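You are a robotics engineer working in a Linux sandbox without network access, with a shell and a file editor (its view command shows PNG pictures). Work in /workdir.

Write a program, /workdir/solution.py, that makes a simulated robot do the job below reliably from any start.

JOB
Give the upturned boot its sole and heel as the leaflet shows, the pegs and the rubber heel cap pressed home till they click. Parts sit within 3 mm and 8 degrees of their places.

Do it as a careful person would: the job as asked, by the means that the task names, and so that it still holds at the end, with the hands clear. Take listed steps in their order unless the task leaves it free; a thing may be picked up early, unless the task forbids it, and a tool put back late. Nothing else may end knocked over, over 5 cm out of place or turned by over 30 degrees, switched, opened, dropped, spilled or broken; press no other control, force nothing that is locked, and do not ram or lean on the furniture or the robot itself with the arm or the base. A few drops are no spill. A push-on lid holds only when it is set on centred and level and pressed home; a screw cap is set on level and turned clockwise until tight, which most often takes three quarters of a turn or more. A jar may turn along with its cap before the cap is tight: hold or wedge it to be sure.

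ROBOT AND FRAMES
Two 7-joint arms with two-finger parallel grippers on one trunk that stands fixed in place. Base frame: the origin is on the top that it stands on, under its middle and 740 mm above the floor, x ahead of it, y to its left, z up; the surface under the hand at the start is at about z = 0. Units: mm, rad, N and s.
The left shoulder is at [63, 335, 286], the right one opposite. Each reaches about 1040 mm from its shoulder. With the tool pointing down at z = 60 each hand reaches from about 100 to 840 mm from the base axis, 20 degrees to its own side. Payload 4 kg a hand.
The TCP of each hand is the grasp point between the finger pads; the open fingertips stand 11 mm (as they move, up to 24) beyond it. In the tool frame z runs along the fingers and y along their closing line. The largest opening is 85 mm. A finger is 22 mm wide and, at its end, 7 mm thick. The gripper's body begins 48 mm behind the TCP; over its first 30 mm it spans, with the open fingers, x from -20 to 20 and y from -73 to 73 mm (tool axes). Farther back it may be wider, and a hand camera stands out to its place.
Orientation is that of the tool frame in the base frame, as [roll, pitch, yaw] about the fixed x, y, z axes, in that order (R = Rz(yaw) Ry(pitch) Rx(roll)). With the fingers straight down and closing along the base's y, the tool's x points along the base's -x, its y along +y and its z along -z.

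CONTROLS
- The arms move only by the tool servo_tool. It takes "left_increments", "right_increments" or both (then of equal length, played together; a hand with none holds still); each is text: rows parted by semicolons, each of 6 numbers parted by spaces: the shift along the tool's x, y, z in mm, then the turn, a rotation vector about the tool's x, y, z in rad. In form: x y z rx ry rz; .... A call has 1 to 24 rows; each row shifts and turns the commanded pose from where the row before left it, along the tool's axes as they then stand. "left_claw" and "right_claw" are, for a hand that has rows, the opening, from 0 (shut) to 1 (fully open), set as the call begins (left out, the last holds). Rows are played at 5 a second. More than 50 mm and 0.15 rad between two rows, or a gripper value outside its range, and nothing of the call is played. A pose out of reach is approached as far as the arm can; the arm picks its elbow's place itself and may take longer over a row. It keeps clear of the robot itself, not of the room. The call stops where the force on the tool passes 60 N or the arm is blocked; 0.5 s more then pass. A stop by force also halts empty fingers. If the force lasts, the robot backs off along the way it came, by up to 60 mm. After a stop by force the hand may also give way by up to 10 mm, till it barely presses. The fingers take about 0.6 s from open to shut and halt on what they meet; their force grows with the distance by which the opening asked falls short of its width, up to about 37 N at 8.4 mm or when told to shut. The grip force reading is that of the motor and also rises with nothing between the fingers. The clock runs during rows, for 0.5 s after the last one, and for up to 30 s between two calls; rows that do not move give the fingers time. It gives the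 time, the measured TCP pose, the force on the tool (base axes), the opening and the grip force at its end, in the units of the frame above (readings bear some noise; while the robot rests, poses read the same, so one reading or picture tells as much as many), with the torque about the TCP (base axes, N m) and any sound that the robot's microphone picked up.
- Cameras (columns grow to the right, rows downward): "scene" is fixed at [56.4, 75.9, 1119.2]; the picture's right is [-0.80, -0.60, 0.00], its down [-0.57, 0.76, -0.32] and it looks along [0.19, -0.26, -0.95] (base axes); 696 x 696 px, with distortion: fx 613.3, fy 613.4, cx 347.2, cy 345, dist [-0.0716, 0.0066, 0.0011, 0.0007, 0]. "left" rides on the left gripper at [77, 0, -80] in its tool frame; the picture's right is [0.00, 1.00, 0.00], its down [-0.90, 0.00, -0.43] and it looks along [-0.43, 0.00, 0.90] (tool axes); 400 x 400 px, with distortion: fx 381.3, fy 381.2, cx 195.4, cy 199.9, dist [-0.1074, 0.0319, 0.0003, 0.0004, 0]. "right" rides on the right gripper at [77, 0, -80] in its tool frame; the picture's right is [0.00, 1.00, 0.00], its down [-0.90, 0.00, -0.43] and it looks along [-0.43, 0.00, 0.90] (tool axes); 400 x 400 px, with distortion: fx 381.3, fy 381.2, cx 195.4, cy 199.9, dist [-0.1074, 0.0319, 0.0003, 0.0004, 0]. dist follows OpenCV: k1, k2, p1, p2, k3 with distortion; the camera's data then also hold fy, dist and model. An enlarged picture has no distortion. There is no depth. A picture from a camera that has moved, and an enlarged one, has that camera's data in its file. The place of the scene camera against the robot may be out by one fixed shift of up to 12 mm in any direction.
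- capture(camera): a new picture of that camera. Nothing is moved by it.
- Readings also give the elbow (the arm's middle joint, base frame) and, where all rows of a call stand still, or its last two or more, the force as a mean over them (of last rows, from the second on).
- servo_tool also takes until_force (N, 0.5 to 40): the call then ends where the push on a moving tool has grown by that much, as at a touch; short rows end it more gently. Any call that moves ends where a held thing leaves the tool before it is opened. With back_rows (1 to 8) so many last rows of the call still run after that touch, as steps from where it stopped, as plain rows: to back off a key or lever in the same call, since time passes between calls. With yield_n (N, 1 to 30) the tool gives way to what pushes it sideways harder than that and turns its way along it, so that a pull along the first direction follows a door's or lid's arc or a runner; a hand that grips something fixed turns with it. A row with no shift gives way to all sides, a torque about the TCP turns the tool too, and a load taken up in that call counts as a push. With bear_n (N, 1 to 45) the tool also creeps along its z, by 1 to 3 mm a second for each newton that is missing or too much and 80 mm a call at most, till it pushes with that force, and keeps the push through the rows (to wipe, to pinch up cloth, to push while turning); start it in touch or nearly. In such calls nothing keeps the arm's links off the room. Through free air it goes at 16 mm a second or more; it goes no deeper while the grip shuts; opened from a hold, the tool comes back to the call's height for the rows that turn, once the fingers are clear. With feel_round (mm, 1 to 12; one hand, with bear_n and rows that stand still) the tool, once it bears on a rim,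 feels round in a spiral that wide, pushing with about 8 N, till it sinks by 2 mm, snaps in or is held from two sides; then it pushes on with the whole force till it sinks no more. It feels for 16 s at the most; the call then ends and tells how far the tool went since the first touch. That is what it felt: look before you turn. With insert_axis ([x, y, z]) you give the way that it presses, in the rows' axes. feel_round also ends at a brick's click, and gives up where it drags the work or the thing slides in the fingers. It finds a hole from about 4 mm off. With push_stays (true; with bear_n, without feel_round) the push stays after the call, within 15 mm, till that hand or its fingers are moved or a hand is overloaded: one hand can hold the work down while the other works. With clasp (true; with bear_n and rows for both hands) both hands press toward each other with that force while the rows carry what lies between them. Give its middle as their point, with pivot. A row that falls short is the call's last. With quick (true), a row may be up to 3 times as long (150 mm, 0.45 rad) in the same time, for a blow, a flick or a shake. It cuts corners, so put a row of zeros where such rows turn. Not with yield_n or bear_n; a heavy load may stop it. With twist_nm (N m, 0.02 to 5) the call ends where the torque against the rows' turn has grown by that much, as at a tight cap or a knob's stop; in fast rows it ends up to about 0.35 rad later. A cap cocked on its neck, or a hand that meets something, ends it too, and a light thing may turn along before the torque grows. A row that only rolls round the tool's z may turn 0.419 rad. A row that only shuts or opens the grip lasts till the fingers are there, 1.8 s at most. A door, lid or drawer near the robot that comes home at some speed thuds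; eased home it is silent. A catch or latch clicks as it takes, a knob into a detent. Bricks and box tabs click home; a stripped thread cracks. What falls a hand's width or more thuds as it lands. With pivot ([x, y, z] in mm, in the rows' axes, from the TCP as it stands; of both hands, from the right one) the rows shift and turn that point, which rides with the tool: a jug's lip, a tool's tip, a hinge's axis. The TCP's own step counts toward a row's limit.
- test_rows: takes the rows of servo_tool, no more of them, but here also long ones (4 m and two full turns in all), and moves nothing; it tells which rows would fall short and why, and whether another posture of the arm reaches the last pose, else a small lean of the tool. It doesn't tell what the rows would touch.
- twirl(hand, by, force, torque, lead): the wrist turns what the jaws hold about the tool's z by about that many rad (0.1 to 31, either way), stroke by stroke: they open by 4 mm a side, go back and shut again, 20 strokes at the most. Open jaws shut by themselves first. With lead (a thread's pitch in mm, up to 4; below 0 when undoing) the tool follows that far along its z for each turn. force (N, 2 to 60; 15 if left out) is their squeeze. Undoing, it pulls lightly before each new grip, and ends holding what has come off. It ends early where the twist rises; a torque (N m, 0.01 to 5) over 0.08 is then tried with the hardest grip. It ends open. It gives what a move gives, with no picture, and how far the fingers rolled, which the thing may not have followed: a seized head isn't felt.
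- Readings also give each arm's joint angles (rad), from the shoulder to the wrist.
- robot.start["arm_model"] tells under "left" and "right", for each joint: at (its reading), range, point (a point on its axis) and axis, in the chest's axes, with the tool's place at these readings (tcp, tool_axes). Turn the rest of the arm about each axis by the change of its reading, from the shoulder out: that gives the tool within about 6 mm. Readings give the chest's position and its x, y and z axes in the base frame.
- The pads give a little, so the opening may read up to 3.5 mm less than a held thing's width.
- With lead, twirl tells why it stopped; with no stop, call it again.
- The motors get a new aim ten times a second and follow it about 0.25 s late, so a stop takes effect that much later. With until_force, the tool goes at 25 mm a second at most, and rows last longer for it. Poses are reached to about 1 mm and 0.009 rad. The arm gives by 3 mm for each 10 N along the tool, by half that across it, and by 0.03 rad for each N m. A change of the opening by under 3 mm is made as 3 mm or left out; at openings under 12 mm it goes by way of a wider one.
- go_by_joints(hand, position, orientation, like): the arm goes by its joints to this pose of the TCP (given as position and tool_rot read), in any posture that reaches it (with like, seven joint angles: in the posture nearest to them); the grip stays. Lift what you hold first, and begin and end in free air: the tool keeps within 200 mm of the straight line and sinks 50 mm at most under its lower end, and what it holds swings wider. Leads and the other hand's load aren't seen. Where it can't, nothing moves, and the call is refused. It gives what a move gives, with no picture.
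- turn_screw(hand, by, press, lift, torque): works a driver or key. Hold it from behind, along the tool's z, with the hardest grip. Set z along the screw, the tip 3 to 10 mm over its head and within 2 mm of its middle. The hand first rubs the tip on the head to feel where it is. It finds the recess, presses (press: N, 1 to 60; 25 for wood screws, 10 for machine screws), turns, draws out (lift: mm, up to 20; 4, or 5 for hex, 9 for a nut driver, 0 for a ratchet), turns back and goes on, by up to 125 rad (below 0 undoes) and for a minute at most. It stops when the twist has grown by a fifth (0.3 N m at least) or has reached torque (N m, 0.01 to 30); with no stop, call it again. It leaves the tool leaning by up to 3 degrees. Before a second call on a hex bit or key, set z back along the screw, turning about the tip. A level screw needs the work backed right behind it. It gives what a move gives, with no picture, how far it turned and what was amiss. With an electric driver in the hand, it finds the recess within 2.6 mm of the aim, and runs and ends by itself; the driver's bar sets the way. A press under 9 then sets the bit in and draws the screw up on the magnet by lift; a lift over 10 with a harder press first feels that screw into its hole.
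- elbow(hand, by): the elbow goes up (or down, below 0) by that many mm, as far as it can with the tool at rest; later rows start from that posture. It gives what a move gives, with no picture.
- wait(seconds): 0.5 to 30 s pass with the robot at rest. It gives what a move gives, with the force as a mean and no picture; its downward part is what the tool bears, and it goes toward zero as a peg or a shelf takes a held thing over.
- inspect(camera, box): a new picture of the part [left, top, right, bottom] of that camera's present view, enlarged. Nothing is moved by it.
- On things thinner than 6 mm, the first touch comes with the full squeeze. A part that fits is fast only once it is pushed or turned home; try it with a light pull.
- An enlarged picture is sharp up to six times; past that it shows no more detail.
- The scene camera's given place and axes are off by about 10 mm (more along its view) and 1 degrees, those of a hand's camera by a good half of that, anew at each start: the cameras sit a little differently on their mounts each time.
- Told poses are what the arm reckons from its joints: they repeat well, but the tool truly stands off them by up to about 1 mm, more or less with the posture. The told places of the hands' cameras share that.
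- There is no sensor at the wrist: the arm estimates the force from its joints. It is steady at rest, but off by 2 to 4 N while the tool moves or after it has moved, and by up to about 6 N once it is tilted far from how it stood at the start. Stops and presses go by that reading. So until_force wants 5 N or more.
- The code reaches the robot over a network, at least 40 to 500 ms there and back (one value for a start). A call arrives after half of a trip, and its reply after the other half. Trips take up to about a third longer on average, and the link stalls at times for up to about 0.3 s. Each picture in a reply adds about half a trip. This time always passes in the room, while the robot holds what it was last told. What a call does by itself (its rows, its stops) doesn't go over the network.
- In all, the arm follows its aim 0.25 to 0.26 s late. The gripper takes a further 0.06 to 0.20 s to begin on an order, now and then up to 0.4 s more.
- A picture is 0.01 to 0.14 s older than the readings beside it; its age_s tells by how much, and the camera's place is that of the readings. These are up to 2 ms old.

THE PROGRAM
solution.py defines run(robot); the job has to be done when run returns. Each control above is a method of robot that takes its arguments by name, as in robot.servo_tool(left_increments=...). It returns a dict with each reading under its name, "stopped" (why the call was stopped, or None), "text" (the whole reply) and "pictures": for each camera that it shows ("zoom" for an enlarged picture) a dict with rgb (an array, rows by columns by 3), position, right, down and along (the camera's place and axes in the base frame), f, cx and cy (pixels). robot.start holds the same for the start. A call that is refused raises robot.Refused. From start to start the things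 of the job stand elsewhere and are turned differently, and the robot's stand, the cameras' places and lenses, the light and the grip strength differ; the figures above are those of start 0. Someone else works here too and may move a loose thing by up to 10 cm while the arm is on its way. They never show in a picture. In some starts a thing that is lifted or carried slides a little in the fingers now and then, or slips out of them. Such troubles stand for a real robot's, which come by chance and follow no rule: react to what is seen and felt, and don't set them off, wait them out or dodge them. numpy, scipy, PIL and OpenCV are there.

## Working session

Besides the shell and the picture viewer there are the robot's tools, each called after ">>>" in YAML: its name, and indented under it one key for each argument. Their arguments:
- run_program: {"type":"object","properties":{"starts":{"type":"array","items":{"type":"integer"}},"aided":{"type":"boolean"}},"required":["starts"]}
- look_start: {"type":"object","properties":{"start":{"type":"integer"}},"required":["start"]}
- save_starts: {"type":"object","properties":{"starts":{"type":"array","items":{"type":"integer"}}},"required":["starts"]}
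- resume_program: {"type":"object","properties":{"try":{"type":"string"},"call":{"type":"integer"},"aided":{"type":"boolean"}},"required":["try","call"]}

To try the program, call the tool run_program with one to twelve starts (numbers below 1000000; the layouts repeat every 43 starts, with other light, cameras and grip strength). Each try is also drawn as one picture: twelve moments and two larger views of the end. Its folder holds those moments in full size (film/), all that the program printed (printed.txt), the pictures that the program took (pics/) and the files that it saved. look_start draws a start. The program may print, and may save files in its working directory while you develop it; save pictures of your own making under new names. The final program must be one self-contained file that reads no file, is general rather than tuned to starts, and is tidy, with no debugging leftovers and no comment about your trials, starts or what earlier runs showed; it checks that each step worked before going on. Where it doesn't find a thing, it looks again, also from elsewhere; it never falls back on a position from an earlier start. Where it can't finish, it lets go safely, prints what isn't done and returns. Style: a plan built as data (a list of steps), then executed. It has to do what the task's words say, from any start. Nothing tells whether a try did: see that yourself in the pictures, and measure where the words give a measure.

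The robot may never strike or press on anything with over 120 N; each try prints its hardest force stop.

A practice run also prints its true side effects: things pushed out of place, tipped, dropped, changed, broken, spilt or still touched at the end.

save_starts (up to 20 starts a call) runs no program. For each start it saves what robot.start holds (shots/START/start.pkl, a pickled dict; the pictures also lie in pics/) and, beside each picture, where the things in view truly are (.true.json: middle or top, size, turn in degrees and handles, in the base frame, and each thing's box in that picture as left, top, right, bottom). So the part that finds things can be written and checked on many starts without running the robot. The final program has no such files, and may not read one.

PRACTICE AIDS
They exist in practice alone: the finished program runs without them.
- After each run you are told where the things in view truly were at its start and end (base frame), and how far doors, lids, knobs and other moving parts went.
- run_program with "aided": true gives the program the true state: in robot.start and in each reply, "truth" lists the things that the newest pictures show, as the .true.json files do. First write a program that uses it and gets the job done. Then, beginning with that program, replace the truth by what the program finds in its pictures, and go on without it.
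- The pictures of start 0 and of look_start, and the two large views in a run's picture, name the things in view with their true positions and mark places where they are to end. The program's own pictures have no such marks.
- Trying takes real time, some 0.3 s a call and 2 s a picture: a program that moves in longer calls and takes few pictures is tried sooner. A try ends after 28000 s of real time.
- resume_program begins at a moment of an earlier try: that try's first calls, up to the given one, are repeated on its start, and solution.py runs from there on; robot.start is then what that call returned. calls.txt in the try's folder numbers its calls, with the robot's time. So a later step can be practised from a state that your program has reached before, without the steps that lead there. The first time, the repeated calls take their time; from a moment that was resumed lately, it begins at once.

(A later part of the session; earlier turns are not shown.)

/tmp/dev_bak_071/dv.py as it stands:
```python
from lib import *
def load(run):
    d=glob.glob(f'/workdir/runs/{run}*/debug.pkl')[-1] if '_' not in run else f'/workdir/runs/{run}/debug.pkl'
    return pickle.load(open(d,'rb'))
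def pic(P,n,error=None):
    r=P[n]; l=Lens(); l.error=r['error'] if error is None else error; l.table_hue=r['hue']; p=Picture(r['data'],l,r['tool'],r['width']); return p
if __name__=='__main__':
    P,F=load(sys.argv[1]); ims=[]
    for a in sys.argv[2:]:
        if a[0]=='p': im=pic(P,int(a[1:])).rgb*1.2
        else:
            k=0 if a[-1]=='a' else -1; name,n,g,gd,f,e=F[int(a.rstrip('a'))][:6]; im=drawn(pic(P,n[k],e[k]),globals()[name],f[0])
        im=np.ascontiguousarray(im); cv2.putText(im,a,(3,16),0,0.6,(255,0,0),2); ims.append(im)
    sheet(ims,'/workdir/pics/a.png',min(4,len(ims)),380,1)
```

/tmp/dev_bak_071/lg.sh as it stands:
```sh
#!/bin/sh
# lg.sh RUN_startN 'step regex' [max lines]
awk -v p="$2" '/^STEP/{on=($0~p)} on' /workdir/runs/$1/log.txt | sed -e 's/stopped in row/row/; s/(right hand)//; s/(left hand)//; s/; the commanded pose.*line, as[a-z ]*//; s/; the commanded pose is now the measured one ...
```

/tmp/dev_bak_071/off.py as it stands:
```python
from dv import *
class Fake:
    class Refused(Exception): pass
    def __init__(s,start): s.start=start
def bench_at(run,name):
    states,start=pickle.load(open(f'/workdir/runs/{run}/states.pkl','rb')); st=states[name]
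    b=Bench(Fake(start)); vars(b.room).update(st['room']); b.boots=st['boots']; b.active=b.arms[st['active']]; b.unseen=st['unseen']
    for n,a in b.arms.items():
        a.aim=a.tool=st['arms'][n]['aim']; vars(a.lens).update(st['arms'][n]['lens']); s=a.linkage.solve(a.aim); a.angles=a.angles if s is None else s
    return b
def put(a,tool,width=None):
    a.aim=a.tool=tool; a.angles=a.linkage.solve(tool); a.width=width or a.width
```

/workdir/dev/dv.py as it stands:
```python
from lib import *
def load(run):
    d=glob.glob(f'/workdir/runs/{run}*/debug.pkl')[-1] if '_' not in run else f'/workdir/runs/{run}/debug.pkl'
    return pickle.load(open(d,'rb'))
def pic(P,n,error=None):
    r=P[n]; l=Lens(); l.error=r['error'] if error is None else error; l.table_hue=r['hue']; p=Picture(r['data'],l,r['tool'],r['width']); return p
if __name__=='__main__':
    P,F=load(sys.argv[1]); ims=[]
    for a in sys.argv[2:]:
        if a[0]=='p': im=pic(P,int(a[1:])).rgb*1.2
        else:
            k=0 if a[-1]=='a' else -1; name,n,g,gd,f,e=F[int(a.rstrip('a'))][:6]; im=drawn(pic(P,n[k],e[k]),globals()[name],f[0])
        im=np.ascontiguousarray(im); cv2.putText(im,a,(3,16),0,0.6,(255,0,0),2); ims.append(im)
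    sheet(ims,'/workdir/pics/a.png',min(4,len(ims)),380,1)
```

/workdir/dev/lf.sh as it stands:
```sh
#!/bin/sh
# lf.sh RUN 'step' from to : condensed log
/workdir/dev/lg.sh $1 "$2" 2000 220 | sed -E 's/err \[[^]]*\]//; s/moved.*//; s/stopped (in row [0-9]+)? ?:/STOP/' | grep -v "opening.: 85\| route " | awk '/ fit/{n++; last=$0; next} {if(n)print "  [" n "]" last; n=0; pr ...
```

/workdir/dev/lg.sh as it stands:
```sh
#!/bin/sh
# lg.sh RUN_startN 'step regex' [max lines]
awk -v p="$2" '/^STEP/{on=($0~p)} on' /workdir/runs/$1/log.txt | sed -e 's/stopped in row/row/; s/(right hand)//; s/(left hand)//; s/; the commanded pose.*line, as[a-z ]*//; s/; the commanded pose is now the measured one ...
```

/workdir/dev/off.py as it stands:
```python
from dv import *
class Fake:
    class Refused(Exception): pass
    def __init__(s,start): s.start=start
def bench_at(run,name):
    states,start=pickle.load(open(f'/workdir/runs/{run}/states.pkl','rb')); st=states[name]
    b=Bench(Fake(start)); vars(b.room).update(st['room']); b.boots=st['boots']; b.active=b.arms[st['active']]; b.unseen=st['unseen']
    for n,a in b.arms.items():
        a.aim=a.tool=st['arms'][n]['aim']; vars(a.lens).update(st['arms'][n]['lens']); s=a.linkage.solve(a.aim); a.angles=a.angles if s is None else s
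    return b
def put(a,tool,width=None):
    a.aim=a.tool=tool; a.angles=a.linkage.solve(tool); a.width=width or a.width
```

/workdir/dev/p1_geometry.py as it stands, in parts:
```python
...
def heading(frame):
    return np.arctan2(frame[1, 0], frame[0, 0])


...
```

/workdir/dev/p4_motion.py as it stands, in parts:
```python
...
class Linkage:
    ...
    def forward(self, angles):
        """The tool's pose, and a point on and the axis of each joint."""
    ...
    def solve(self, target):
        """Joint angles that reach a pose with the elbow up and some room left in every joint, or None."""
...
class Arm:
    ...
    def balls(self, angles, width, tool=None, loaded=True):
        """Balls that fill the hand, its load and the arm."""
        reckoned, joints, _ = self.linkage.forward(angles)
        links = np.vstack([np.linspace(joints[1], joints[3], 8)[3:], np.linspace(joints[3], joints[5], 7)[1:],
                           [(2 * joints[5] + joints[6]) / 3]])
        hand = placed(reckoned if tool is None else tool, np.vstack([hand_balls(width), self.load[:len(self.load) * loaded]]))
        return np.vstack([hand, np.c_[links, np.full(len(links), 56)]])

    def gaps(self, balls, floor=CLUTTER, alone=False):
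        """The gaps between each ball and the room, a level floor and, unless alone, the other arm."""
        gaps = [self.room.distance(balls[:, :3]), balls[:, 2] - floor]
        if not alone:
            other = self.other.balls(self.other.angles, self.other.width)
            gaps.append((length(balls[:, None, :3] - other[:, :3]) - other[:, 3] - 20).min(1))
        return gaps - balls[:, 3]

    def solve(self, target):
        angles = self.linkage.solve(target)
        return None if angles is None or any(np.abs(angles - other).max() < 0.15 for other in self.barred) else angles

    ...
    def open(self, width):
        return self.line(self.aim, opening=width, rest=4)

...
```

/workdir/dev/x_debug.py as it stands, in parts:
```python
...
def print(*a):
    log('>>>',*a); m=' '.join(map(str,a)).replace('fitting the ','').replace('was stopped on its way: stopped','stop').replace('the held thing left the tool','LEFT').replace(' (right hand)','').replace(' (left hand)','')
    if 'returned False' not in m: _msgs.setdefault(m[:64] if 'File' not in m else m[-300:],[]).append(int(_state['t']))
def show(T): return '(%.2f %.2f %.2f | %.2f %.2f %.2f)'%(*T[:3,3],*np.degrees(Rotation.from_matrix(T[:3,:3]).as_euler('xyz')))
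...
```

>>> run_program:
  starts: [187,188,189,190,191,192,193,194,195,196,222,248]

```text
start 187: the program ran to its end; ended at 637 s after 323 calls; force stops 0; side effects: none; picture: runs/103_start187/film.png
truly, at the start (base frame, mm): leather midsole middle [181.0, 183.0, 5.0], turned 86.0 degrees; rubber outsole middle [192.0, 433.0, 12.0], turned -9.0 degrees; brown heel lift middle [450.0, -238.0, 19.0], turned -92.0 degrees; cream heel lift middle [456.0, -69.0, 19.0], turned -92.0 degrees; red heel lift middle [453.0, -154.0, 19.0], turned -92.0 degrees; steel shank middle [357.0, -66.0, 19.0], turned -92.0 degrees; cork filler middle [354.0, -151.0, 19.0], turned -92.0 degrees; beech peg middle [251.0, -26.0, 21.0], turned -111.0 degrees; beech peg middle [237.0, -64.0, 21.0], turned -111.0 degrees; beech peg middle [223.0, -101.0, 21.0], turned -111.0 degrees; rubber heel cap middle [350.0, -236.0, 21.0], turned -92.0 degrees; leaflet middle [624.0, 224.0, 133.0], turned -84.0 degrees; heel board middle [399.0, -153.0, 9.0], turned -92.0 degrees; peg block middle [237.0, -64.0, 8.0], turned -111.0 degrees
truly, at the end (base frame, mm): leather midsole middle [318.0, 147.0, 150.0], turned -90.0 degrees; rubber outsole middle [318.0, 147.0, 154.0], turned -90.0 degrees; brown heel lift middle [317.0, 215.0, 154.0], turned -90.0 degrees; cream heel lift middle [317.0, 215.0, 159.0], turned -90.0 degrees; red heel lift middle [317.0, 213.0, 163.0], turned -90.0 degrees; beech peg middle [305.0, 204.0, 152.0], turned -59.0 degrees; beech peg middle [329.0, 204.0, 152.0], turned -120.0 degrees; beech peg middle [317.0, 226.0, 152.0], turned -90.0 degrees; rubber heel cap middle [317.0, 213.0, 170.0], turned -90.0 degrees; sole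 board middle [292.0, 427.0, 14.0], turned -77.0 degrees; leaflet middle [624.0, 224.0, 133.0], turned -84.0 degrees; peg block middle [237.0, -64.0, 8.0], turned -111.0 degrees
rubber outsole: it yields, and has to be taken by its middle @391 | rubber heel cap: the right hand stop in row 4: LEFT; the command @581 | The sole and the heel are fitted. @636

start 188: the program ran to its end; ended at 675 s after 312 calls; force stops 0; side effects: none; picture: runs/103_start188/film.png
truly, at the start (base frame, mm): leather midsole middle [380.0, 228.0, 11.0], turned -166.0 degrees; rubber outsole middle [147.0, 129.0, 6.0], turned -95.0 degrees; brown heel lift middle [407.0, -281.0, 19.0], turned -97.0 degrees; cream heel lift middle [428.0, -113.0, 19.0], turned -97.0 degrees; red heel lift middle [417.0, -198.0, 19.0], turned -97.0 degrees; steel shank middle [329.0, -102.0, 19.0], turned -97.0 degrees; cork filler middle [319.0, -186.0, 19.0], turned -97.0 degrees; beech peg middle [99.0, -39.0, 21.0], turned -79.0 degrees; beech peg middle [107.0, -78.0, 21.0], turned -79.0 degrees; beech peg middle [114.0, -117.0, 21.0], turned -79.0 degrees; rubber heel cap middle [308.0, -270.0, 21.0], turned -97.0 degrees; leaflet middle [591.0, 67.0, 133.0], turned -90.0 degrees; heel board middle [363.0, -192.0, 9.0], turned -97.0 degrees
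truly, at the end (base frame, mm): leather midsole middle [268.0, 47.0, 150.0], turned -90.0 degrees; rubber outsole middle [268.0, 47.0, 154.0], turned -90.0 degrees; brown heel lift middle [267.0, 115.0, 154.0], turned -90.0 degrees; cream heel lift middle [267.0, 115.0, 159.0], turned -90.0 degrees; red heel lift middle [267.0, 114.0, 163.0], turned -90.0 degrees; beech peg middle [279.0, 104.0, 152.0], turned -120.0 degrees; beech peg middle [267.0, 126.0, 152.0], turned -60.0 degrees; rubber heel cap middle [267.0, 113.0, 170.0], turned -90.0 degrees; peg block middle [108.0, -78.0, 8.0], turned -81.0 degrees; leaflet middle [591.0, 67.0, 133.0], turned -90.0 degrees; sole board middle [341.0, 352.0, 14.0], turned -87.0 degrees; heel board middle [363.0, -192.0, 9.0], turned -97.0 degrees
rubber outsole: it yields, and has to be taken by its middle @443 | The sole and the heel are fitted. @674

start 189: the program ran to its end; ended at 649 s after 329 calls; force stops 0; side effects: none; picture: runs/103_start189/film.png
truly, at the start (base frame, mm): leather midsole middle [174.0, 90.0, 5.0], turned -56.0 degrees; rubber outsole middle [292.0, 308.0, 12.0], turned 52.0 degrees; brown heel lift middle [465.0, -338.0, 19.0], turned -93.0 degrees; cream heel lift middle [473.0, -169.0, 19.0], turned -93.0 degrees; red heel lift middle [469.0, -254.0, 19.0], turned -93.0 degrees; steel shank middle [373.0, -165.0, 19.0], turned -93.0 degrees; cork filler middle [369.0, -250.0, 19.0], turned -93.0 degrees; beech peg middle [240.0, -117.0, 21.0], turned -87.0 degrees; beech peg middle [242.0, -157.0, 21.0], turned -87.0 degrees; beech peg middle [244.0, -197.0, 21.0], turned -87.0 degrees; rubber heel cap middle [365.0, -335.0, 21.0], turned -93.0 degrees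; peg block middle [242.0, -157.0, 8.0], turned -87.0 degrees; leaflet middle [641.0, 67.0, 133.0], turned -90.0 degrees; heel board middle [414.0, -252.0, 9.0], turned -93.0 degrees
truly, at the end (base frame, mm): leather midsole middle [318.0, 46.0, 150.0], turned -90.0 degrees; rubber outsole middle [318.0, 46.0, 154.0], turned -90.0 degrees; brown heel lift middle [317.0, 114.0, 154.0], turned -90.0 degrees; cream heel lift middle [317.0, 114.0, 159.0], turned -90.0 degrees; red heel lift middle [317.0, 114.0, 163.0], turned -89.0 degrees; beech peg middle [329.0, 104.0, 152.0], turned -71.0 degrees; beech peg middle [317.0, 126.0, 152.0], turned -30.0 degrees; rubber heel cap middle [317.0, 113.0, 170.0], turned -90.0 degrees; sole board middle [411.0, 305.0, 14.0], turned -85.0 degrees; leaflet middle [641.0, 67.0, 133.0], turned -90.0 degrees; peg block middle [242.0, -157.0, 8.0], turned -87.0 degrees
cream heel lift: the right arm stop: LEFT; the commanded pose is @458x2 | The sole and the heel are fitted. @649

start 190: the program ran to its end; ended at 679 s after 349 calls; force stops 0; side effects: none; picture: runs/103_start190/film.png
truly, at the start (base frame, mm): leather midsole middle [481.0, 111.0, 8.0], turned 97.0 degrees; rubber outsole middle [286.0, 159.0, 9.0], turned 1.0 degrees; brown heel lift middle [474.0, -370.0, 19.0], turned -90.0 degrees; cream heel lift middle [472.0, -200.0, 19.0], turned -90.0 degrees; red heel lift middle [473.0, -286.0, 19.0], turned -90.0 degrees; steel shank middle [373.0, -202.0, 19.0], turned -90.0 degrees; cork filler middle [374.0, -287.0, 19.0], turned -90.0 degrees; beech peg middle [275.0, -150.0, 21.0], turned -103.0 degrees; beech peg middle [265.0, -189.0, 21.0], turned -103.0 degrees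; beech peg middle [256.0, -228.0, 21.0], turned -103.0 degrees; rubber heel cap middle [374.0, -372.0, 21.0], turned -90.0 degrees; leaflet middle [641.0, -9.0, 133.0], turned -91.0 degrees; heel board middle [419.0, -287.0, 9.0], turned -90.0 degrees; peg block middle [265.0, -189.0, 8.0], turned -103.0 degrees
truly, at the end (base frame, mm): leather midsole middle [317.0, -3.0, 150.0], turned -91.0 degrees; rubber outsole middle [318.0, -3.0, 154.0], turned -91.0 degrees; brown heel lift middle [317.0, 65.0, 154.0], turned -90.0 degrees; cream heel lift middle [317.0, 65.0, 159.0], turned -90.0 degrees; red heel lift middle [317.0, 64.0, 163.0], turned -90.0 degrees; beech peg middle [329.0, 54.0, 152.0], turned -100.0 degrees; beech peg middle [317.0, 76.0, 152.0], turned -45.0 degrees; rubber heel cap middle [317.0, 63.0, 170.0], turned -90.0 degrees; sole board middle [394.0, 284.0, 14.0], turned -81.0 degrees; peg block middle [265.0, -189.0, 8.0], turned -103.0 degrees; leaflet middle [641.0, -9.0, 133.0], turned -91.0 degrees
peg 2: the pegs did not find the holes @207 | peg 2: probe [-1.4  0. ] @218 | leather midsole: the left arm stop: LEFT; the commanded pose is  @372 | rubber outsole: it yields, and has to be taken by its middle @450 | The sole and the heel are fitted. @679

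start 191: the program ran to its end; ended at 615 s after 320 calls; force stops 0; side effects: none; picture: runs/103_start191/film.png
truly, at the start (base frame, mm): leather midsole middle [390.0, 465.0, 13.0], turned -128.0 degrees; rubber outsole middle [243.0, 236.0, 15.0], turned 101.0 degrees; brown heel lift middle [450.0, -264.0, 19.0], turned -96.0 degrees; cream heel lift middle [468.0, -95.0, 19.0], turned -96.0 degrees; red heel lift middle [459.0, -180.0, 19.0], turned -96.0 degrees; steel shank middle [369.0, -85.0, 19.0], turned -96.0 degrees; cork filler middle [360.0, -170.0, 19.0], turned -96.0 degrees; rubber heel cap middle [350.0, -254.0, 21.0], turned -96.0 degrees; heel board middle [404.0, -175.0, 9.0], turned -96.0 degrees; leaflet middle [633.0, 202.0, 133.0], turned -90.0 degrees
truly, at the end (base frame, mm): leather midsole middle [318.0, 97.0, 150.0], turned -90.0 degrees; rubber outsole middle [318.0, 97.0, 154.0], turned -90.0 degrees; brown heel lift middle [317.0, 165.0, 154.0], turned -91.0 degrees; cream heel lift middle [317.0, 164.0, 159.0], turned -91.0 degrees; red heel lift middle [317.0, 164.0, 163.0], turned -91.0 degrees; beech peg middle [329.0, 154.0, 152.0], turned -90.0 degrees; rubber heel cap middle [317.0, 163.0, 170.0], turned -90.0 degrees; sole board middle [316.0, 359.0, 14.0], turned -71.0 degrees; leaflet middle [633.0, 202.0, 133.0], turned -90.0 degrees; peg block middle [155.0, -47.0, 8.0], turned -63.0 degrees
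cream heel lift: the right arm stop: LEFT; the commanded pose is @470 | The sole and the heel are fitted. @614

start 192: the program ran to its end; ended at 10 s after 2 calls; force stops 0; side effects: none; picture: runs/103_start192/film.png
truly, at the start (base frame, mm): leather midsole middle [368.0, 288.0, 23.0], turned -86.0 degrees; rubber outsole middle [204.0, 40.0, 10.0], turned 18.0 degrees; brown heel lift middle [446.0, -355.0, 19.0], turned -102.0 degrees; cream heel lift middle [479.0, -189.0, 19.0], turned -102.0 degrees; red heel lift middle [462.0, -272.0, 19.0], turned -102.0 degrees; steel shank middle [382.0, -170.0, 19.0], turned -102.0 degrees; cork filler middle [365.0, -253.0, 19.0], turned -102.0 degrees; beech peg middle [240.0, -86.0, 21.0], turned -96.0 degrees; beech peg middle [236.0, -126.0, 21.0], turned -96.0 degrees; beech peg middle [232.0, -166.0, 21.0], turned -96.0 degrees; rubber heel cap middle [347.0, -336.0, 21.0], turned -102.0 degrees; leaflet middle [646.0, 70.0, 133.0], turned -89.0 degrees; heel board middle [409.0, -262.0, 9.0], turned -102.0 degrees
truly, at the end (base frame, mm): leather midsole middle [368.0, 288.0, 23.0], turned -86.0 degrees; rubber outsole middle [204.0, 40.0, 10.0], turned 18.0 degrees; brown heel lift middle [446.0, -355.0, 19.0], turned -102.0 degrees; cream heel lift middle [479.0, -189.0, 19.0], turned -102.0 degrees; red heel lift middle [462.0, -272.0, 19.0], turned -102.0 degrees; steel shank middle [382.0, -170.0, 19.0], turned -102.0 degrees; cork filler middle [365.0, -253.0, 19.0], turned -102.0 degrees; beech peg middle [240.0, -86.0, 21.0], turned -96.0 degrees; beech peg middle [236.0, -126.0, 21.0], turned -96.0 degrees; beech peg middle [232.0, -166.0, 21.0], turned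 -96.0 degrees; rubber heel cap middle [347.0, -336.0, 21.0], turned -102.0 degrees; heel board middle [409.0, -262.0, 9.0], turned -102.0 degrees
    slices_having_nans = np.isnan(arr[-1, ...])
                                  ~~~^^^^^^^^^
IndexError: index -1 is out of bounds for axis 0 with size 0
 @9

start 193: the program ran to its end; ended at 586 s after 313 calls; force stops 0; side effects: none; picture: runs/103_start193/film.png
truly, at the start (base frame, mm): leather midsole middle [301.0, 523.0, 18.0], turned 102.0 degrees; rubber outsole middle [230.0, 310.0, 6.0], turned 169.0 degrees; brown heel lift middle [460.0, -173.0, 19.0], turned -94.0 degrees; cream heel lift middle [471.0, -4.0, 19.0], turned -94.0 degrees; red heel lift middle [465.0, -89.0, 19.0], turned -94.0 degrees; steel shank middle [372.0, 2.0, 19.0], turned -94.0 degrees; cork filler middle [366.0, -83.0, 19.0], turned -94.0 degrees; beech peg middle [123.0, 4.0, 21.0], turned -54.0 degrees; beech peg middle [146.0, -28.0, 21.0], turned -54.0 degrees; beech peg middle [170.0, -60.0, 21.0], turned -54.0 degrees; rubber heel cap middle [360.0, -168.0, 21.0], turned -94.0 degrees; heel board middle [411.0, -86.0, 9.0], turned -94.0 degrees; leaflet middle [632.0, 176.0, 133.0], turned -91.0 degrees; peg block middle [146.0, -28.0, 8.0], turned -54.0 degrees
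truly, at the end (base frame, mm): leather midsole middle [318.0, 147.0, 150.0], turned -90.0 degrees; rubber outsole middle [318.0, 147.0, 154.0], turned -90.0 degrees; brown heel lift middle [317.0, 215.0, 154.0], turned -90.0 degrees; cream heel lift middle [317.0, 215.0, 159.0], turned -90.0 degrees; red heel lift middle [317.0, 214.0, 163.0], turned -90.0 degrees; beech peg middle [329.0, 204.0, 152.0], turned -90.0 degrees; beech peg middle [317.0, 226.0, 152.0], turned -45.0 degrees; rubber heel cap middle [317.0, 213.0, 170.0], turned -90.0 degrees; sole board middle [340.0, 440.0, 14.0], turned -106.0 degrees; leaflet middle [632.0, 176.0, 133.0], turned -91.0 degrees; peg block middle [148.0, -28.0, 8.0], turned -55.0 degrees; heel board middle [411.0, -86.0, 9.0], turned -94.0 degrees
rubber outsole: it yields, and has to be taken by its middle @378 | The sole and the heel are fitted. @585

start 194: the program ran to its end; ended at 492 s after 203 calls; force stops 0; side effects: none; picture: runs/103_start194/film.png
truly, at the start (base frame, mm): leather midsole middle [439.0, 434.0, 17.0], turned 63.0 degrees; rubber outsole middle [257.0, 321.0, 16.0], turned -126.0 degrees; brown heel lift middle [406.0, -258.0, 19.0], turned -93.0 degrees; cream heel lift middle [414.0, -89.0, 19.0], turned -93.0 degrees; red heel lift middle [410.0, -174.0, 19.0], turned -93.0 degrees; steel shank middle [315.0, -86.0, 19.0], turned -93.0 degrees; cork filler middle [311.0, -170.0, 19.0], turned -93.0 degrees; rubber heel cap middle [306.0, -255.0, 21.0], turned -93.0 degrees; heel board middle [356.0, -172.0, 9.0], turned -93.0 degrees; leaflet middle [594.0, 26.0, 133.0], turned -89.0 degrees
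truly, at the end (base frame, mm): leather midsole middle [439.0, 434.0, 17.0], turned 63.0 degrees; rubber outsole middle [257.0, 321.0, 16.0], turned -126.0 degrees; cream heel lift middle [414.0, -89.0, 19.0], turned -93.0 degrees; red heel lift middle [410.0, -174.0, 19.0], turned -93.0 degrees; steel shank middle [315.0, -86.0, 19.0], turned -93.0 degrees; beech peg middle [192.0, 18.0, 3.0], turned 5.0 degrees; beech peg middle [159.0, -152.0, 21.0], turned -81.0 degrees; peg block middle [153.0, -113.0, 8.0], turned -81.0 degrees; heel board middle [356.0, -172.0, 9.0], turned -93.0 degrees; sole board middle [346.0, 346.0, 14.0], turned -84.0 degrees; leaflet middle [594.0, 26.0, 133.0], turned -89.0 degrees
peg 1: the right arm stop: LEFT; the commanded pose is now the m @154 | peg 1: press @155x11 | peg 1: drag_out @172x11 | peg 1: no hand could take it where it lay @172x11 | Not done: peg 1, peg 2, peg 3, steel shank, cork filler, leather @492

start 195: the program ran to its end; ended at 665 s after 328 calls; force stops 0; side effects: none; picture: runs/103_start195/film.png
truly, at the start (base frame, mm): leather midsole middle [224.0, 345.0, 9.0], turned 77.0 degrees; rubber outsole middle [207.0, 32.0, 10.0], turned 18.0 degrees; brown heel lift middle [479.0, -278.0, 19.0], turned -88.0 degrees; cream heel lift middle [472.0, -108.0, 19.0], turned -88.0 degrees; red heel lift middle [475.0, -194.0, 19.0], turned -88.0 degrees; steel shank middle [372.0, -113.0, 19.0], turned -88.0 degrees; cork filler middle [376.0, -198.0, 19.0], turned -88.0 degrees; beech peg middle [205.0, -156.0, 21.0], turned -68.0 degrees; beech peg middle [220.0, -193.0, 21.0], turned -68.0 degrees; beech peg middle [235.0, -230.0, 21.0], turned -68.0 degrees; rubber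 heel cap middle [379.0, -283.0, 21.0], turned -88.0 degrees; leaflet middle [648.0, 111.0, 133.0], turned -91.0 degrees; peg block middle [220.0, -193.0, 8.0], turned -68.0 degrees; heel board middle [421.0, -197.0, 9.0], turned -88.0 degrees
truly, at the end (base frame, mm): leather midsole middle [318.0, 46.0, 150.0], turned -90.0 degrees; rubber outsole middle [318.0, 46.0, 154.0], turned -90.0 degrees; brown heel lift middle [317.0, 115.0, 154.0], turned -90.0 degrees; cream heel lift middle [317.0, 115.0, 159.0], turned -90.0 degrees; red heel lift middle [317.0, 114.0, 163.0], turned -90.0 degrees; beech peg middle [305.0, 104.0, 152.0], turned -45.0 degrees; beech peg middle [329.0, 104.0, 152.0], turned -75.0 degrees; beech peg middle [317.0, 126.0, 152.0], turned -34.0 degrees; rubber heel cap middle [317.0, 113.0, 170.0], turned -90.0 degrees; sole board middle [355.0, 328.0, 14.0], turned -105.0 degrees; leaflet middle [648.0, 111.0, 133.0], turned -91.0 degrees; peg block middle [219.0, -193.0, 8.0], turned -68.0 degrees; heel board middle [421.0, -197.0, 9.0], turned -88.0 degrees
leather midsole: the right arm stop: LEFT; the commanded pose is @360 | rubber outsole: it yields, and has to be taken by its middle @436 | The sole and the heel are fitted. @664

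start 196: the program ran to its end; ended at 587 s after 311 calls; force stops 0; side effects: none; picture: runs/103_start196/film.png
truly, at the start (base frame, mm): leather midsole middle [311.0, 127.0, 7.0], turned 120.0 degrees; rubber outsole middle [100.0, 106.0, 12.0], turned -174.0 degrees; brown heel lift middle [374.0, -240.0, 19.0], turned -79.0 degrees; cream heel lift middle [343.0, -74.0, 19.0], turned -79.0 degrees; red heel lift middle [359.0, -157.0, 19.0], turned -79.0 degrees; steel shank middle [245.0, -93.0, 19.0], turned -79.0 degrees; cork filler middle [261.0, -177.0, 19.0], turned -79.0 degrees; beech peg middle [134.0, -122.0, 21.0], turned -96.0 degrees; beech peg middle [129.0, -162.0, 21.0], turned -96.0 degrees; beech peg middle [125.0, -201.0, 21.0], turned -96.0 degrees; rubber heel cap middle [276.0, -260.0, 21.0], turned -79.0 degrees; leaflet middle [548.0, 19.0, 133.0], turned -89.0 degrees
truly, at the end (base frame, mm): leather midsole middle [218.0, 47.0, 150.0], turned -90.0 degrees; rubber outsole middle [218.0, 47.0, 154.0], turned -90.0 degrees; brown heel lift middle [217.0, 115.0, 154.0], turned -90.0 degrees; cream heel lift middle [217.0, 114.0, 159.0], turned -89.0 degrees; red heel lift middle [217.0, 114.0, 163.0], turned -89.0 degrees; beech peg middle [205.0, 104.0, 152.0], turned -119.0 degrees; beech peg middle [229.0, 104.0, 152.0], turned -90.0 degrees; beech peg middle [217.0, 126.0, 152.0], turned -150.0 degrees; rubber heel cap middle [217.0, 113.0, 170.0], turned -90.0 degrees; sole board middle [288.0, 341.0, 14.0], turned -97.0 degrees; leaflet middle [548.0, 19.0, 133.0], turned -89.0 degrees; peg block middle [130.0, -160.0, 8.0], turned -96.0 degrees; heel board middle [305.0, -168.0, 9.0],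 turned -79.0 degrees
rubber heel cap: the right arm stop: LEFT; the commanded pose is @543 | The sole and the heel are fitted. @587

start 222: the program ran to its end; ended at 696 s after 338 calls; force stops 0; side effects: none; picture: runs/103_start222/film.png
truly, at the start (base frame, mm): leather midsole middle [187.0, 153.0, 9.0], turned -152.0 degrees; rubber outsole middle [-169.0, 74.0, 11.0], turned -152.0 degrees; brown heel lift middle [460.0, -108.0, 19.0], turned -42.0 degrees; cream heel lift middle [333.0, 4.0, 19.0], turned -42.0 degrees; red heel lift middle [397.0, -52.0, 19.0], turned -42.0 degrees; steel shank middle [268.0, -71.0, 19.0], turned -42.0 degrees; cork filler middle [332.0, -127.0, 19.0], turned -42.0 degrees; rubber heel cap middle [395.0, -184.0, 21.0], turned -42.0 degrees; leaflet middle [354.0, 272.0, 133.0], turned -45.0 degrees; heel board middle [362.0, -94.0, 9.0], turned -42.0 degrees
truly, at the end (base frame, mm): leather midsole middle [121.0, 46.0, 150.0], turned -45.0 degrees; rubber outsole middle [121.0, 46.0, 154.0], turned -45.0 degrees; brown heel lift middle [73.0, 93.0, 154.0], turned -45.0 degrees; cream heel lift middle [73.0, 93.0, 159.0], turned -45.0 degrees; red heel lift middle [74.0, 93.0, 163.0], turned -46.0 degrees; beech peg middle [72.0, 77.0, 152.0], turned -150.0 degrees; beech peg middle [89.0, 94.0, 152.0], turned 45.0 degrees; beech peg middle [65.0, 101.0, 152.0], turned -30.0 degrees; rubber heel cap middle [73.0, 92.0, 170.0], turned -45.0 degrees; leaflet middle [354.0, 272.0, 133.0], turned -45.0 degrees; sole board middle [-122.0, 215.0, 14.0], turned -34.0 degrees; peg block middle [106.0, -145.0, 8.0], turned -33.0 degrees; heel board middle [362.0, -94.0, 9.0], turned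 -42.0 degrees
refused @368 | rubber outsole: it yields, and has to be taken by its middle @463 | The sole and the heel are fitted. @695

start 248: the program ran to its end; ended at 422 s after 141 calls; force stops 0; side effects: none; picture: runs/103_start248/film.png
truly, at the start (base frame, mm): leather midsole middle [195.0, 142.0, 9.0], turned -131.0 degrees; rubber outsole middle [-137.0, 183.0, 18.0], turned 46.0 degrees; brown heel lift middle [494.0, -118.0, 19.0], turned -51.0 degrees; cream heel lift middle [387.0, 14.0, 19.0], turned -51.0 degrees; red heel lift middle [441.0, -53.0, 19.0], turned -51.0 degrees; steel shank middle [310.0, -50.0, 19.0], turned -51.0 degrees; cork filler middle [364.0, -116.0, 19.0], turned -51.0 degrees; beech peg middle [139.0, -99.0, 21.0], turned -44.0 degrees; beech peg middle [168.0, -127.0, 21.0], turned -44.0 degrees; beech peg middle [197.0, -155.0, 21.0], turned -44.0 degrees; rubber heel cap middle [416.0, -182.0, 21.0], turned -51.0 degrees; heel board middle [399.0, -87.0, 9.0], turned -51.0 degrees
truly, at the end (base frame, mm): leather midsole middle [195.0, 142.0, 9.0], turned -131.0 degrees; rubber outsole middle [-137.0, 183.0, 18.0], turned 46.0 degrees; brown heel lift middle [494.0, -118.0, 19.0], turned -51.0 degrees; cream heel lift middle [387.0, 14.0, 19.0], turned -51.0 degrees; red heel lift middle [441.0, -53.0, 19.0], turned -51.0 degrees; steel shank middle [310.0, -50.0, 19.0], turned -51.0 degrees; cork filler middle [364.0, -116.0, 19.0], turned -51.0 degrees; beech peg middle [197.0, -154.0, 21.0], turned -43.0 degrees; rubber heel cap middle [416.0, -182.0, 21.0], turned -51.0 degrees; peg block middle [169.0, -126.0, 8.0], turned -44.0 degrees; heel board middle [399.0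, -87.0, 9.0], turned -51.0 degrees
peg 1: probe [-0.7 -1.2] @209 | peg 3: the left arm has no free way @287x4 | peg 3: set_down @312x2 | peg 3: press @324x7 | peg 3: its hole could not be looked at @418x6 | Not done: peg 3, steel shank, cork filler, leather midsole, rubb @421
```

```bash
cd /workdir; tail -12 runs/103_start192/log.txt | cut -c1-200; echo; dev/lf.sh 103_start194 'peg 1' 1 50
```

```text
    r = func(a, **kwargs)
    result = _quantile(arr,
                       quantiles=q,
    ...<2 lines>...
                       out=out,
                       weights=wgt)
    slices_having_nans = np.isnan(arr[-1, ...])
                                  ~~~^^^^^^^^^
IndexError: index -1 is out of bounds for axis 0 with size 0


STEP peg 1 call 46
 r reach t129 #47 [ 170.2 -115.2 185. ] w85.3/0 F[2. 0. 1.] 
 [2] fit21 PEG_BLOCK p[25] (152.50 -113.19 -0.45 | 0.10 0.65 98.64) sup 0.99 
 grip right (0.00 0.00 38.60 | 180.00 0.00 -30.00) pitch 0 cost 0.0 side 1 cpu 0.6
 r reach t141 #51 [146.5 -72.6 86.7] w85.3/0 F[ 0. -3. 2.] 
 r line t143 #52 [146.5 -72.6 86.7] w14.8/0 F[ 0. -3. 2.] o15.0 
 [1] fit22 PEG p[26] (146.53 -74.09 3.21 | 0.19 0.55 98.64) sup 1.00 
 r line t144 #54 [146.6 -73.5 65.8] w14.8/0 F[ 2. -1. 1.] u15 
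 r line t147 #55 [146.6 -73.7 41.8] w14.8/0 F[ 1. -1. 0.] u8 
 r line t148 #56 [146.6 -73.7 41.8] w6.1/29 F[ 0. -1. 0.] o0.0 
 r line t150 #57 [146.6 -73.7 86.8] w6.1/29 F[ 1. -2. 2.] 
 [1] fit23 PEG p[27] (146.50 -74.26 49.01 | 0.14 0.74 98.67) sup 1.00 
 r reach t154 #60 [255.3 103.1 201. ] w0.0/25 F[-0. -2. -0.] STOP the held thing left the tool 
>>> peg 1: the right arm was stopped on its way: STOP the held thing left the tool
>>> peg 1: press
 r reach t158 #62 [254.3 107.7 210.9] w0.0/25 F[ 2. -2. 2.] 
 r reach t164 #65 [251. 104.8 210.8] w85.3/0 F[ 1. -3. 2.] 
 [14] fit37 PEG p[28, 29] (255.28 103.12 134.82 | 2.31 -2.59 -90.26) sup 0.31 
 r reach t167 #67 [265.8 39.6 266.5] w85.3/0 F[ 0. -0. 0.] 
 r reach t172 #70 [185.6 27.7 121.2] w85.3/0 F[ 2. -2. 0.] 
 [2] fit39 PEG p[32] (194.67 0.24 0.18 | 0.39 88.98 95.64) sup 0.97 
>>> peg 1: drag_out
>>> peg 1: no hand could take it where it lay
>>> peg 1: press
 r reach t179 #74 [252. 100.9 211.1] w85.3/0 F[ 1. -2. -0.] 
 r reach t182 #76 [251.2 105. 210.7] w85.3/0 F[1. 1. 2.] 
 [14] fit53 PEG p[33, 34] (255.76 103.02 135.16 | 3.44 -3.73 -90.32) sup 0.29 
 r reach t188 #79 [174.4 23.4 114.2] w85.3/0 F[ 0. -1. 1.] 
 [2] fit55 PEG p[36] (195.19 -0.24 0.01 | -178.97 89.45 -84.40) sup 1.00 
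 r reach t200 #84 [172.5 6.9 94.5] w85.3/0 F[ 1. -1. -0.] 
 [1] fit56 PEG p[36, 37] (194.13 0.52 1.42 | -1.09 89.44 93.88) sup 0.97 
>>> peg 1: drag_out
>>> peg 1: no hand could take it where it lay
>>> peg 1: press
 r reach t208 #87 [256.4 107.6 210.7] w85.3/0 F[ 1. -0. 1.] 
 r reach t212 #89 [252. 106.2 211.1] w85.3/0 F[ 1. -1. 1.] 
 [14] fit70 PEG p[38, 39] (255.00 102.87 135.31 | -2.17 -3.90 -90.15) sup 0.27 
 r reach t220 #92 [173.9 8.3 112.6] w85.3/0 F[-0. -0. 2.] 
 [2] fit72 PEG p[41] (193.90 0.63 0.72 | 0.40 88.82 95.10) sup 1.00 
 r reach t234 #97 [182.8 14.4 96.7] w85.3/0 F[-1. -1. 0.] 
 [15] fit87 PEG p[41, 42] (194.81 2.41 13.60 | -172.03 69.66 -74.80) sup 0.30 
>>> peg 1: drag_out
>>> peg 1: no hand could take it where it lay
>>> peg 1: press
 r reach t241 #100 [252.2 100.7 210.7] w85.3/0 F[ 1. -1. 2.] 
 r reach t245 #102 [251.2 104.7 210.7] w85.3/0 F[ 1. -2. 2.] 
 [14] fit101 PEG p[43, 44] (254.20 103.93 134.24 | -4.40 0.17 -90.22) sup 0.31 
 r reach t250 #105 [174.8 23.9 113.7] w85.3/0 F[ 2. -1. 0.] 
 [2] fit103 PEG p[46] (195.01 0.07 0.72 | -178.63 89.47 -84.06) sup 1.00 
 r reach t263 #110 [172.8 7.2 94. ] w85.3/0 F[ 2. -2. 2.] 
```

```bash
cd /workdir; dev/lg.sh 103_start248 'peg 3' 200 170 | grep -v " fit" | sed -E 's/err \[[^]]*\]//' | head -70; ls runs/103_start248
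```

```text
STEP peg 3 call 90
 l reach t268 #91 [ 162.6 -106.3 175.6]  w14.8/0 F[ 0. 1. -0.] 
 l line t270 #92 [ 162.6 -106.3 175.6]  w85.3/0 F[ 0. 1. -0.] {'opening': 85.0} 
 grip left (-0.00 -0.00 38.60 | 180.00 0.00 150.00) pitch 0 cost 0.0 side 1 cpu 1.8
 l reach t276 #95 [ 197.1 -155.6 87.4]  w85.3/0 F[-1. 0. -0.] 
 l line t278 #96 [ 197.1 -155.6 87.4]  w14.8/0 F[-1. -0. 0.] {'opening': 15.0} 
 l line t281 #98 [ 198.1 -156. 66.3]  w14.8/0 F[0. 1. 0.] u15 
 l line t283 #99 [ 198.1 -156.2 42.3]  w14.8/0 F[ 1. -0. 0.] u8 
 l line t285 #100 [ 198.1 -156.2 42.3]  w6.0/30 F[ 1. -0. 0.] {'opening': 0.0} 
 l line t288 #101 [ 198.1 -156.2 87.3]  w6.0/30 F[-1. 1. -2.] 
 route left None cpu 2.8
 l reach t288 #102 [ 64.4 98.5 200.7]  w6.0/30 F[-1. 1. -2.] 
 route left None cpu 1.4
 l reach t288 #102 [ 64.4 98.5 200.7]  w6.0/30 F[-1. 1. -2.] 
 route left None cpu 1.7
 l reach t288 #102 [ 64.4 98.5 200.7]  w6.0/30 F[-1. 1. -2.] 
 route left None cpu 1.9
 l reach t288 #102 [ 64.4 98.5 200.7]  w6.0/30 F[-1. 1. -2.] 
 route left None cpu 1.6
 l reach t288 #102 [ 64.4 98.5 200.7]  w6.0/30 F[-1. 1. -2.] 
>>> peg 3: the left arm has no free way
 l line t301 #104 [ 198.1 -156.2 122.3]  w6.0/30 F[-0. 0. -1.] u15 
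 route left None cpu 2.8
 l reach t301 #105 [ 64.3 98.3 200.8]  w6.0/30 F[-0. 0. -1.] 
 route left None cpu 2.1
 l reach t301 #105 [ 64.3 98.3 200.8]  w6.0/30 F[-0. 0. -1.] 
 route left None cpu 2.9
 l reach t301 #105 [ 64.3 98.3 200.8]  w6.0/30 F[-0. 0. -1.] 
 route left None cpu 2.4
 l reach t301 #105 [ 64.3 98.3 200.8]  w6.0/30 F[-0. 0. -1.] 
 route left None cpu 1.9
 l reach t301 #105 [ 64.3 98.3 200.8]  w6.0/30 F[-0. 0. -1.] 
>>> peg 3: the left arm has no free way
>>> peg 3: set_down
 l reach t316 #108 [ 197. -157.6 102. ]  w6.0/30 F[-0. 1. 1.] 
 l line t320 #109 [ 197. -157.6 42. ]  w6.0/30 F[-2. 1. -0.] u7 row 15 : FORCE
 l line t322 #110 [ 197. -157.6 52.4]  w14.8/0 F[-2. 0. -0.] {'opening': 15.0} 
 l line t324 #111 [ 196.5 -157. 119.9]  w14.8/0 F[-0. 0. -1.] 
>>> peg 3: attempt returned False
>>> peg 3: press
 l reach t330 #113 [ 57.4 99.5 205.3]  w14.8/0 F[-1. -0. -0.] 
 l line t332 #114 [ 57.4 99.5 205.3]  w84.8/0 F[-1. -0. -1.] {'opening': 85.0} 
 l reach t343 #116 [ 96.1 110.4 194.1]  w84.8/0 F[-0. 1. -0.] 
 l reach t350 #119 [ 215.3 -135.9 112.1]  w84.8/0 F[-0. 0. 0.] 
 l reach t361 #122 [ 199.3 -157.6 105.4]  w84.8/0 F[-0. 2. 0.] 
 grip left (0.00 -0.00 38.60 | 180.00 0.00 -120.00) pitch 0 cost 0.0 side 1 cpu 1.9
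 l reach t369 #124 [ 196.4 -157.7 85.8]  w84.8/0 F[-2. 0. 1.] 
 l line t371 #125 [ 196.4 -157.7 85.8]  w15.1/0 F[-2. 0. 1.] {'opening': 15.0} 
 l line t373 #127 [ 198.1 -156.1 65.7]  w15.1/0 F[-2. 0. 1.] u15 
 l line t376 #128 [ 198.1 -156.1 41.7]  w15.1/0 F[-1. 1. 0.] u8 
 l line t378 #129 [ 198.1 -156.1 41.7]  w6.0/31 F[ 0. -1. 0.] {'opening': 0.0} 
 l line t380 #130 [ 198.1 -156.1 86.7]  w6.0/30 F[-1. 0. -1.] 
 route left None cpu 2.2
 l reach t380 #131 [ 64.3 99.4 200.6]  w6.0/30 F[-1. 0. -1.] 
 route left None cpu 2.3
 l reach t380 #131 [ 64.3 99.4 200.6]  w6.0/30 F[-1. 0. -1.] 
 route left None cpu 2.1
 l reach t380 #131 [ 64.3 99.4 200.6]  w6.0/30 F[-1. 0. -1.] 
 route left None cpu 2.5
 l reach t380 #131 [ 64.3 99.4 200.6]  w6.0/30 F[-1. 0. -1.] 
 route left None cpu 1.9
 l reach t380 #131 [ 64.3 99.4 200.6]  w6.0/30 F[-1. 0. -1.] 
>>> peg 3: the left arm has no free way
 l line t394 #133 [ 198.1 -156.1 121.7]  w6.0/30 F[ 0. -0. -0.] u15 
 route left None cpu 2.5
 l reach t394 #134 [ 64.4 99.6 200.7]  w6.0/30 F[ 0. -0. -0.] 
 route left None cpu 3.5
 l reach t394 #134 [ 64.4 99.6 200.7]  w6.0/30 F[ 0. -0. -0.] 
 route left None cpu 2.6
 l reach t394 #134 [ 64.4 99.6 200.7]  w6.0/30 F[ 0. -0. -0.] 
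calls.txt
debug.pkl
film
film.png
log.txt
noroute0.pkl
noroute1.pkl
noroute2.pkl
noroute3.pkl
pics
printed.txt
solution.py
states.pkl
```

```bash
cd /workdir; dev/lg.sh 103_start248 'peg 3' 300 170 | grep -v " fit" | sed -E 's/err \[[^]]*\]//' | tail -n +78 | head -40; cat > /tmp/t1.py <<'EOF'
from off import *
b=bench_at('103_start248','peg 3')
room,arms,name,target=pickle.load(open('/workdir/runs/103_start248/noroute0.pkl','rb'))
vars(b.room).update(room)
for n,(aim,ang,w,load) in arms.items():
    a=b.arms[n]; a.aim=a.tool=aim; a.angles=ang; a.width=w; a.load=load; print(n,show(aim),ang)
a=b.arms[name]; e=a.solve(target); print(show(target),e)
for q in (a.angles,e):
    g=a.gaps(a.balls(q,a.width)); print(g.min(1),g.argmin(1),g.shape)
for u in np.linspace(0,1,11):
    q=a.angles+u*(e-a.angles); g=a.gaps(a.balls(q,a.width)); print('%.1f'%u,a.linkage.forward(q)[0][:3,3],g.min(1),g.argmin(1))
print(b.room.leaflet[0][:3,3],b.room.leaflet[1:],np.degrees(heading(b.room.leaflet[0])))
EOF
cd dev; PYTHONPATH=.:$PYTHONPATH python3 /tmp/t1.py
```

```text
 l line t414 #138 [ 197.7 -156.3 41.8]  w6.0/30 F[0. 1. 2.] u7 
 l line t416 #139 [ 197.7 -156.3 41.8]  w14.8/0 F[-0. 1. 1.] {'opening': 15.0} 
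 l line t418 #140 [ 198.2 -155.4 109.3]  w14.8/0 F[-1. 1. -1.] 
>>> peg 3: attempt returned False
>>> peg 3: press
>>> peg 3: its hole could not be looked at
>>> peg 3: press
>>> peg 3: its hole could not be looked at
>>> peg 3: press
>>> peg 3: its hole could not be looked at
>>> peg 3: press
>>> peg 3: its hole could not be looked at
>>> peg 3: press
>>> peg 3: its hole could not be looked at
>>> peg 3: press
>>> peg 3: its hole could not be looked at
 l line t422 #141 [ 198.2 -155.4 169.3]  w14.8/0 F[-0. 0. -0.] u10 
>>> Not done: peg 3, steel shank, cork filler, leather midsole, rubber outsole, brown heel lift, cream heel lift, red heel lift, alignment of the soles, rubber heel cap.
left (198.11 -156.24 87.29 | 179.88 -0.52 -73.94) [ 1.27  0.7  -0.03  1.61  0.02  0.82 -0.02]
right (60.00 -730.00 400.00 | 180.00 -10.00 -90.00) [-1.53  0.08  0.05  1.49 -0.01  1.4   0.01]
(64.41 98.47 200.70 | 179.71 -0.15 -59.91) [ 1.54 -0.04 -0.    2.28 -0.    0.89 -0.49]
[ 48.4    4.31 117.02] [36 28 46] (3, 48)
[  8.02 118.19 294.46] [40 28 25] (3, 48)
0.0 [ 198.69 -156.23   86.82] [ 48.4    4.31 117.02] [36 28 46]
0.1 [ 180.62 -137.12  107.33] [ 48.4   24.81 117.51] [36 28 46]
0.2 [ 163.3  -116.12  126.  ] [ 48.4   43.48 124.69] [36 28 46]
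0.3 [146.86 -93.4  142.75] [ 26.88  60.24 137.83] [16 28 46]
0.4 [131.41 -69.11 157.5 ] [ 19.69  74.99 155.89] [16 28 46]
0.5 [117.06 -43.46 170.18] [ 17.15  87.66 177.77] [12 28 46]
0.6 [103.91 -16.62 180.71] [ 15.02  98.2  197.62] [ 1 28 25]
0.7 [ 92.02  11.21 189.06] [  8.45 106.55 217.8 ] [28 28 25]
0.8 [ 81.45  39.8  195.19] [  4.8  112.68 241.19] [11 28 25]
0.9 [ 72.24  68.96 199.08] [  1.21 116.56 266.97] [29 28 25]
1.0 [ 64.41  98.47 200.7 ] [  8.02 118.19 294.46] [40 28 25]
[223.86 260.77   0.  ] (np.float64(-180.06422770892095), np.float64(268.2786026173463)) 45.16224264683138
```

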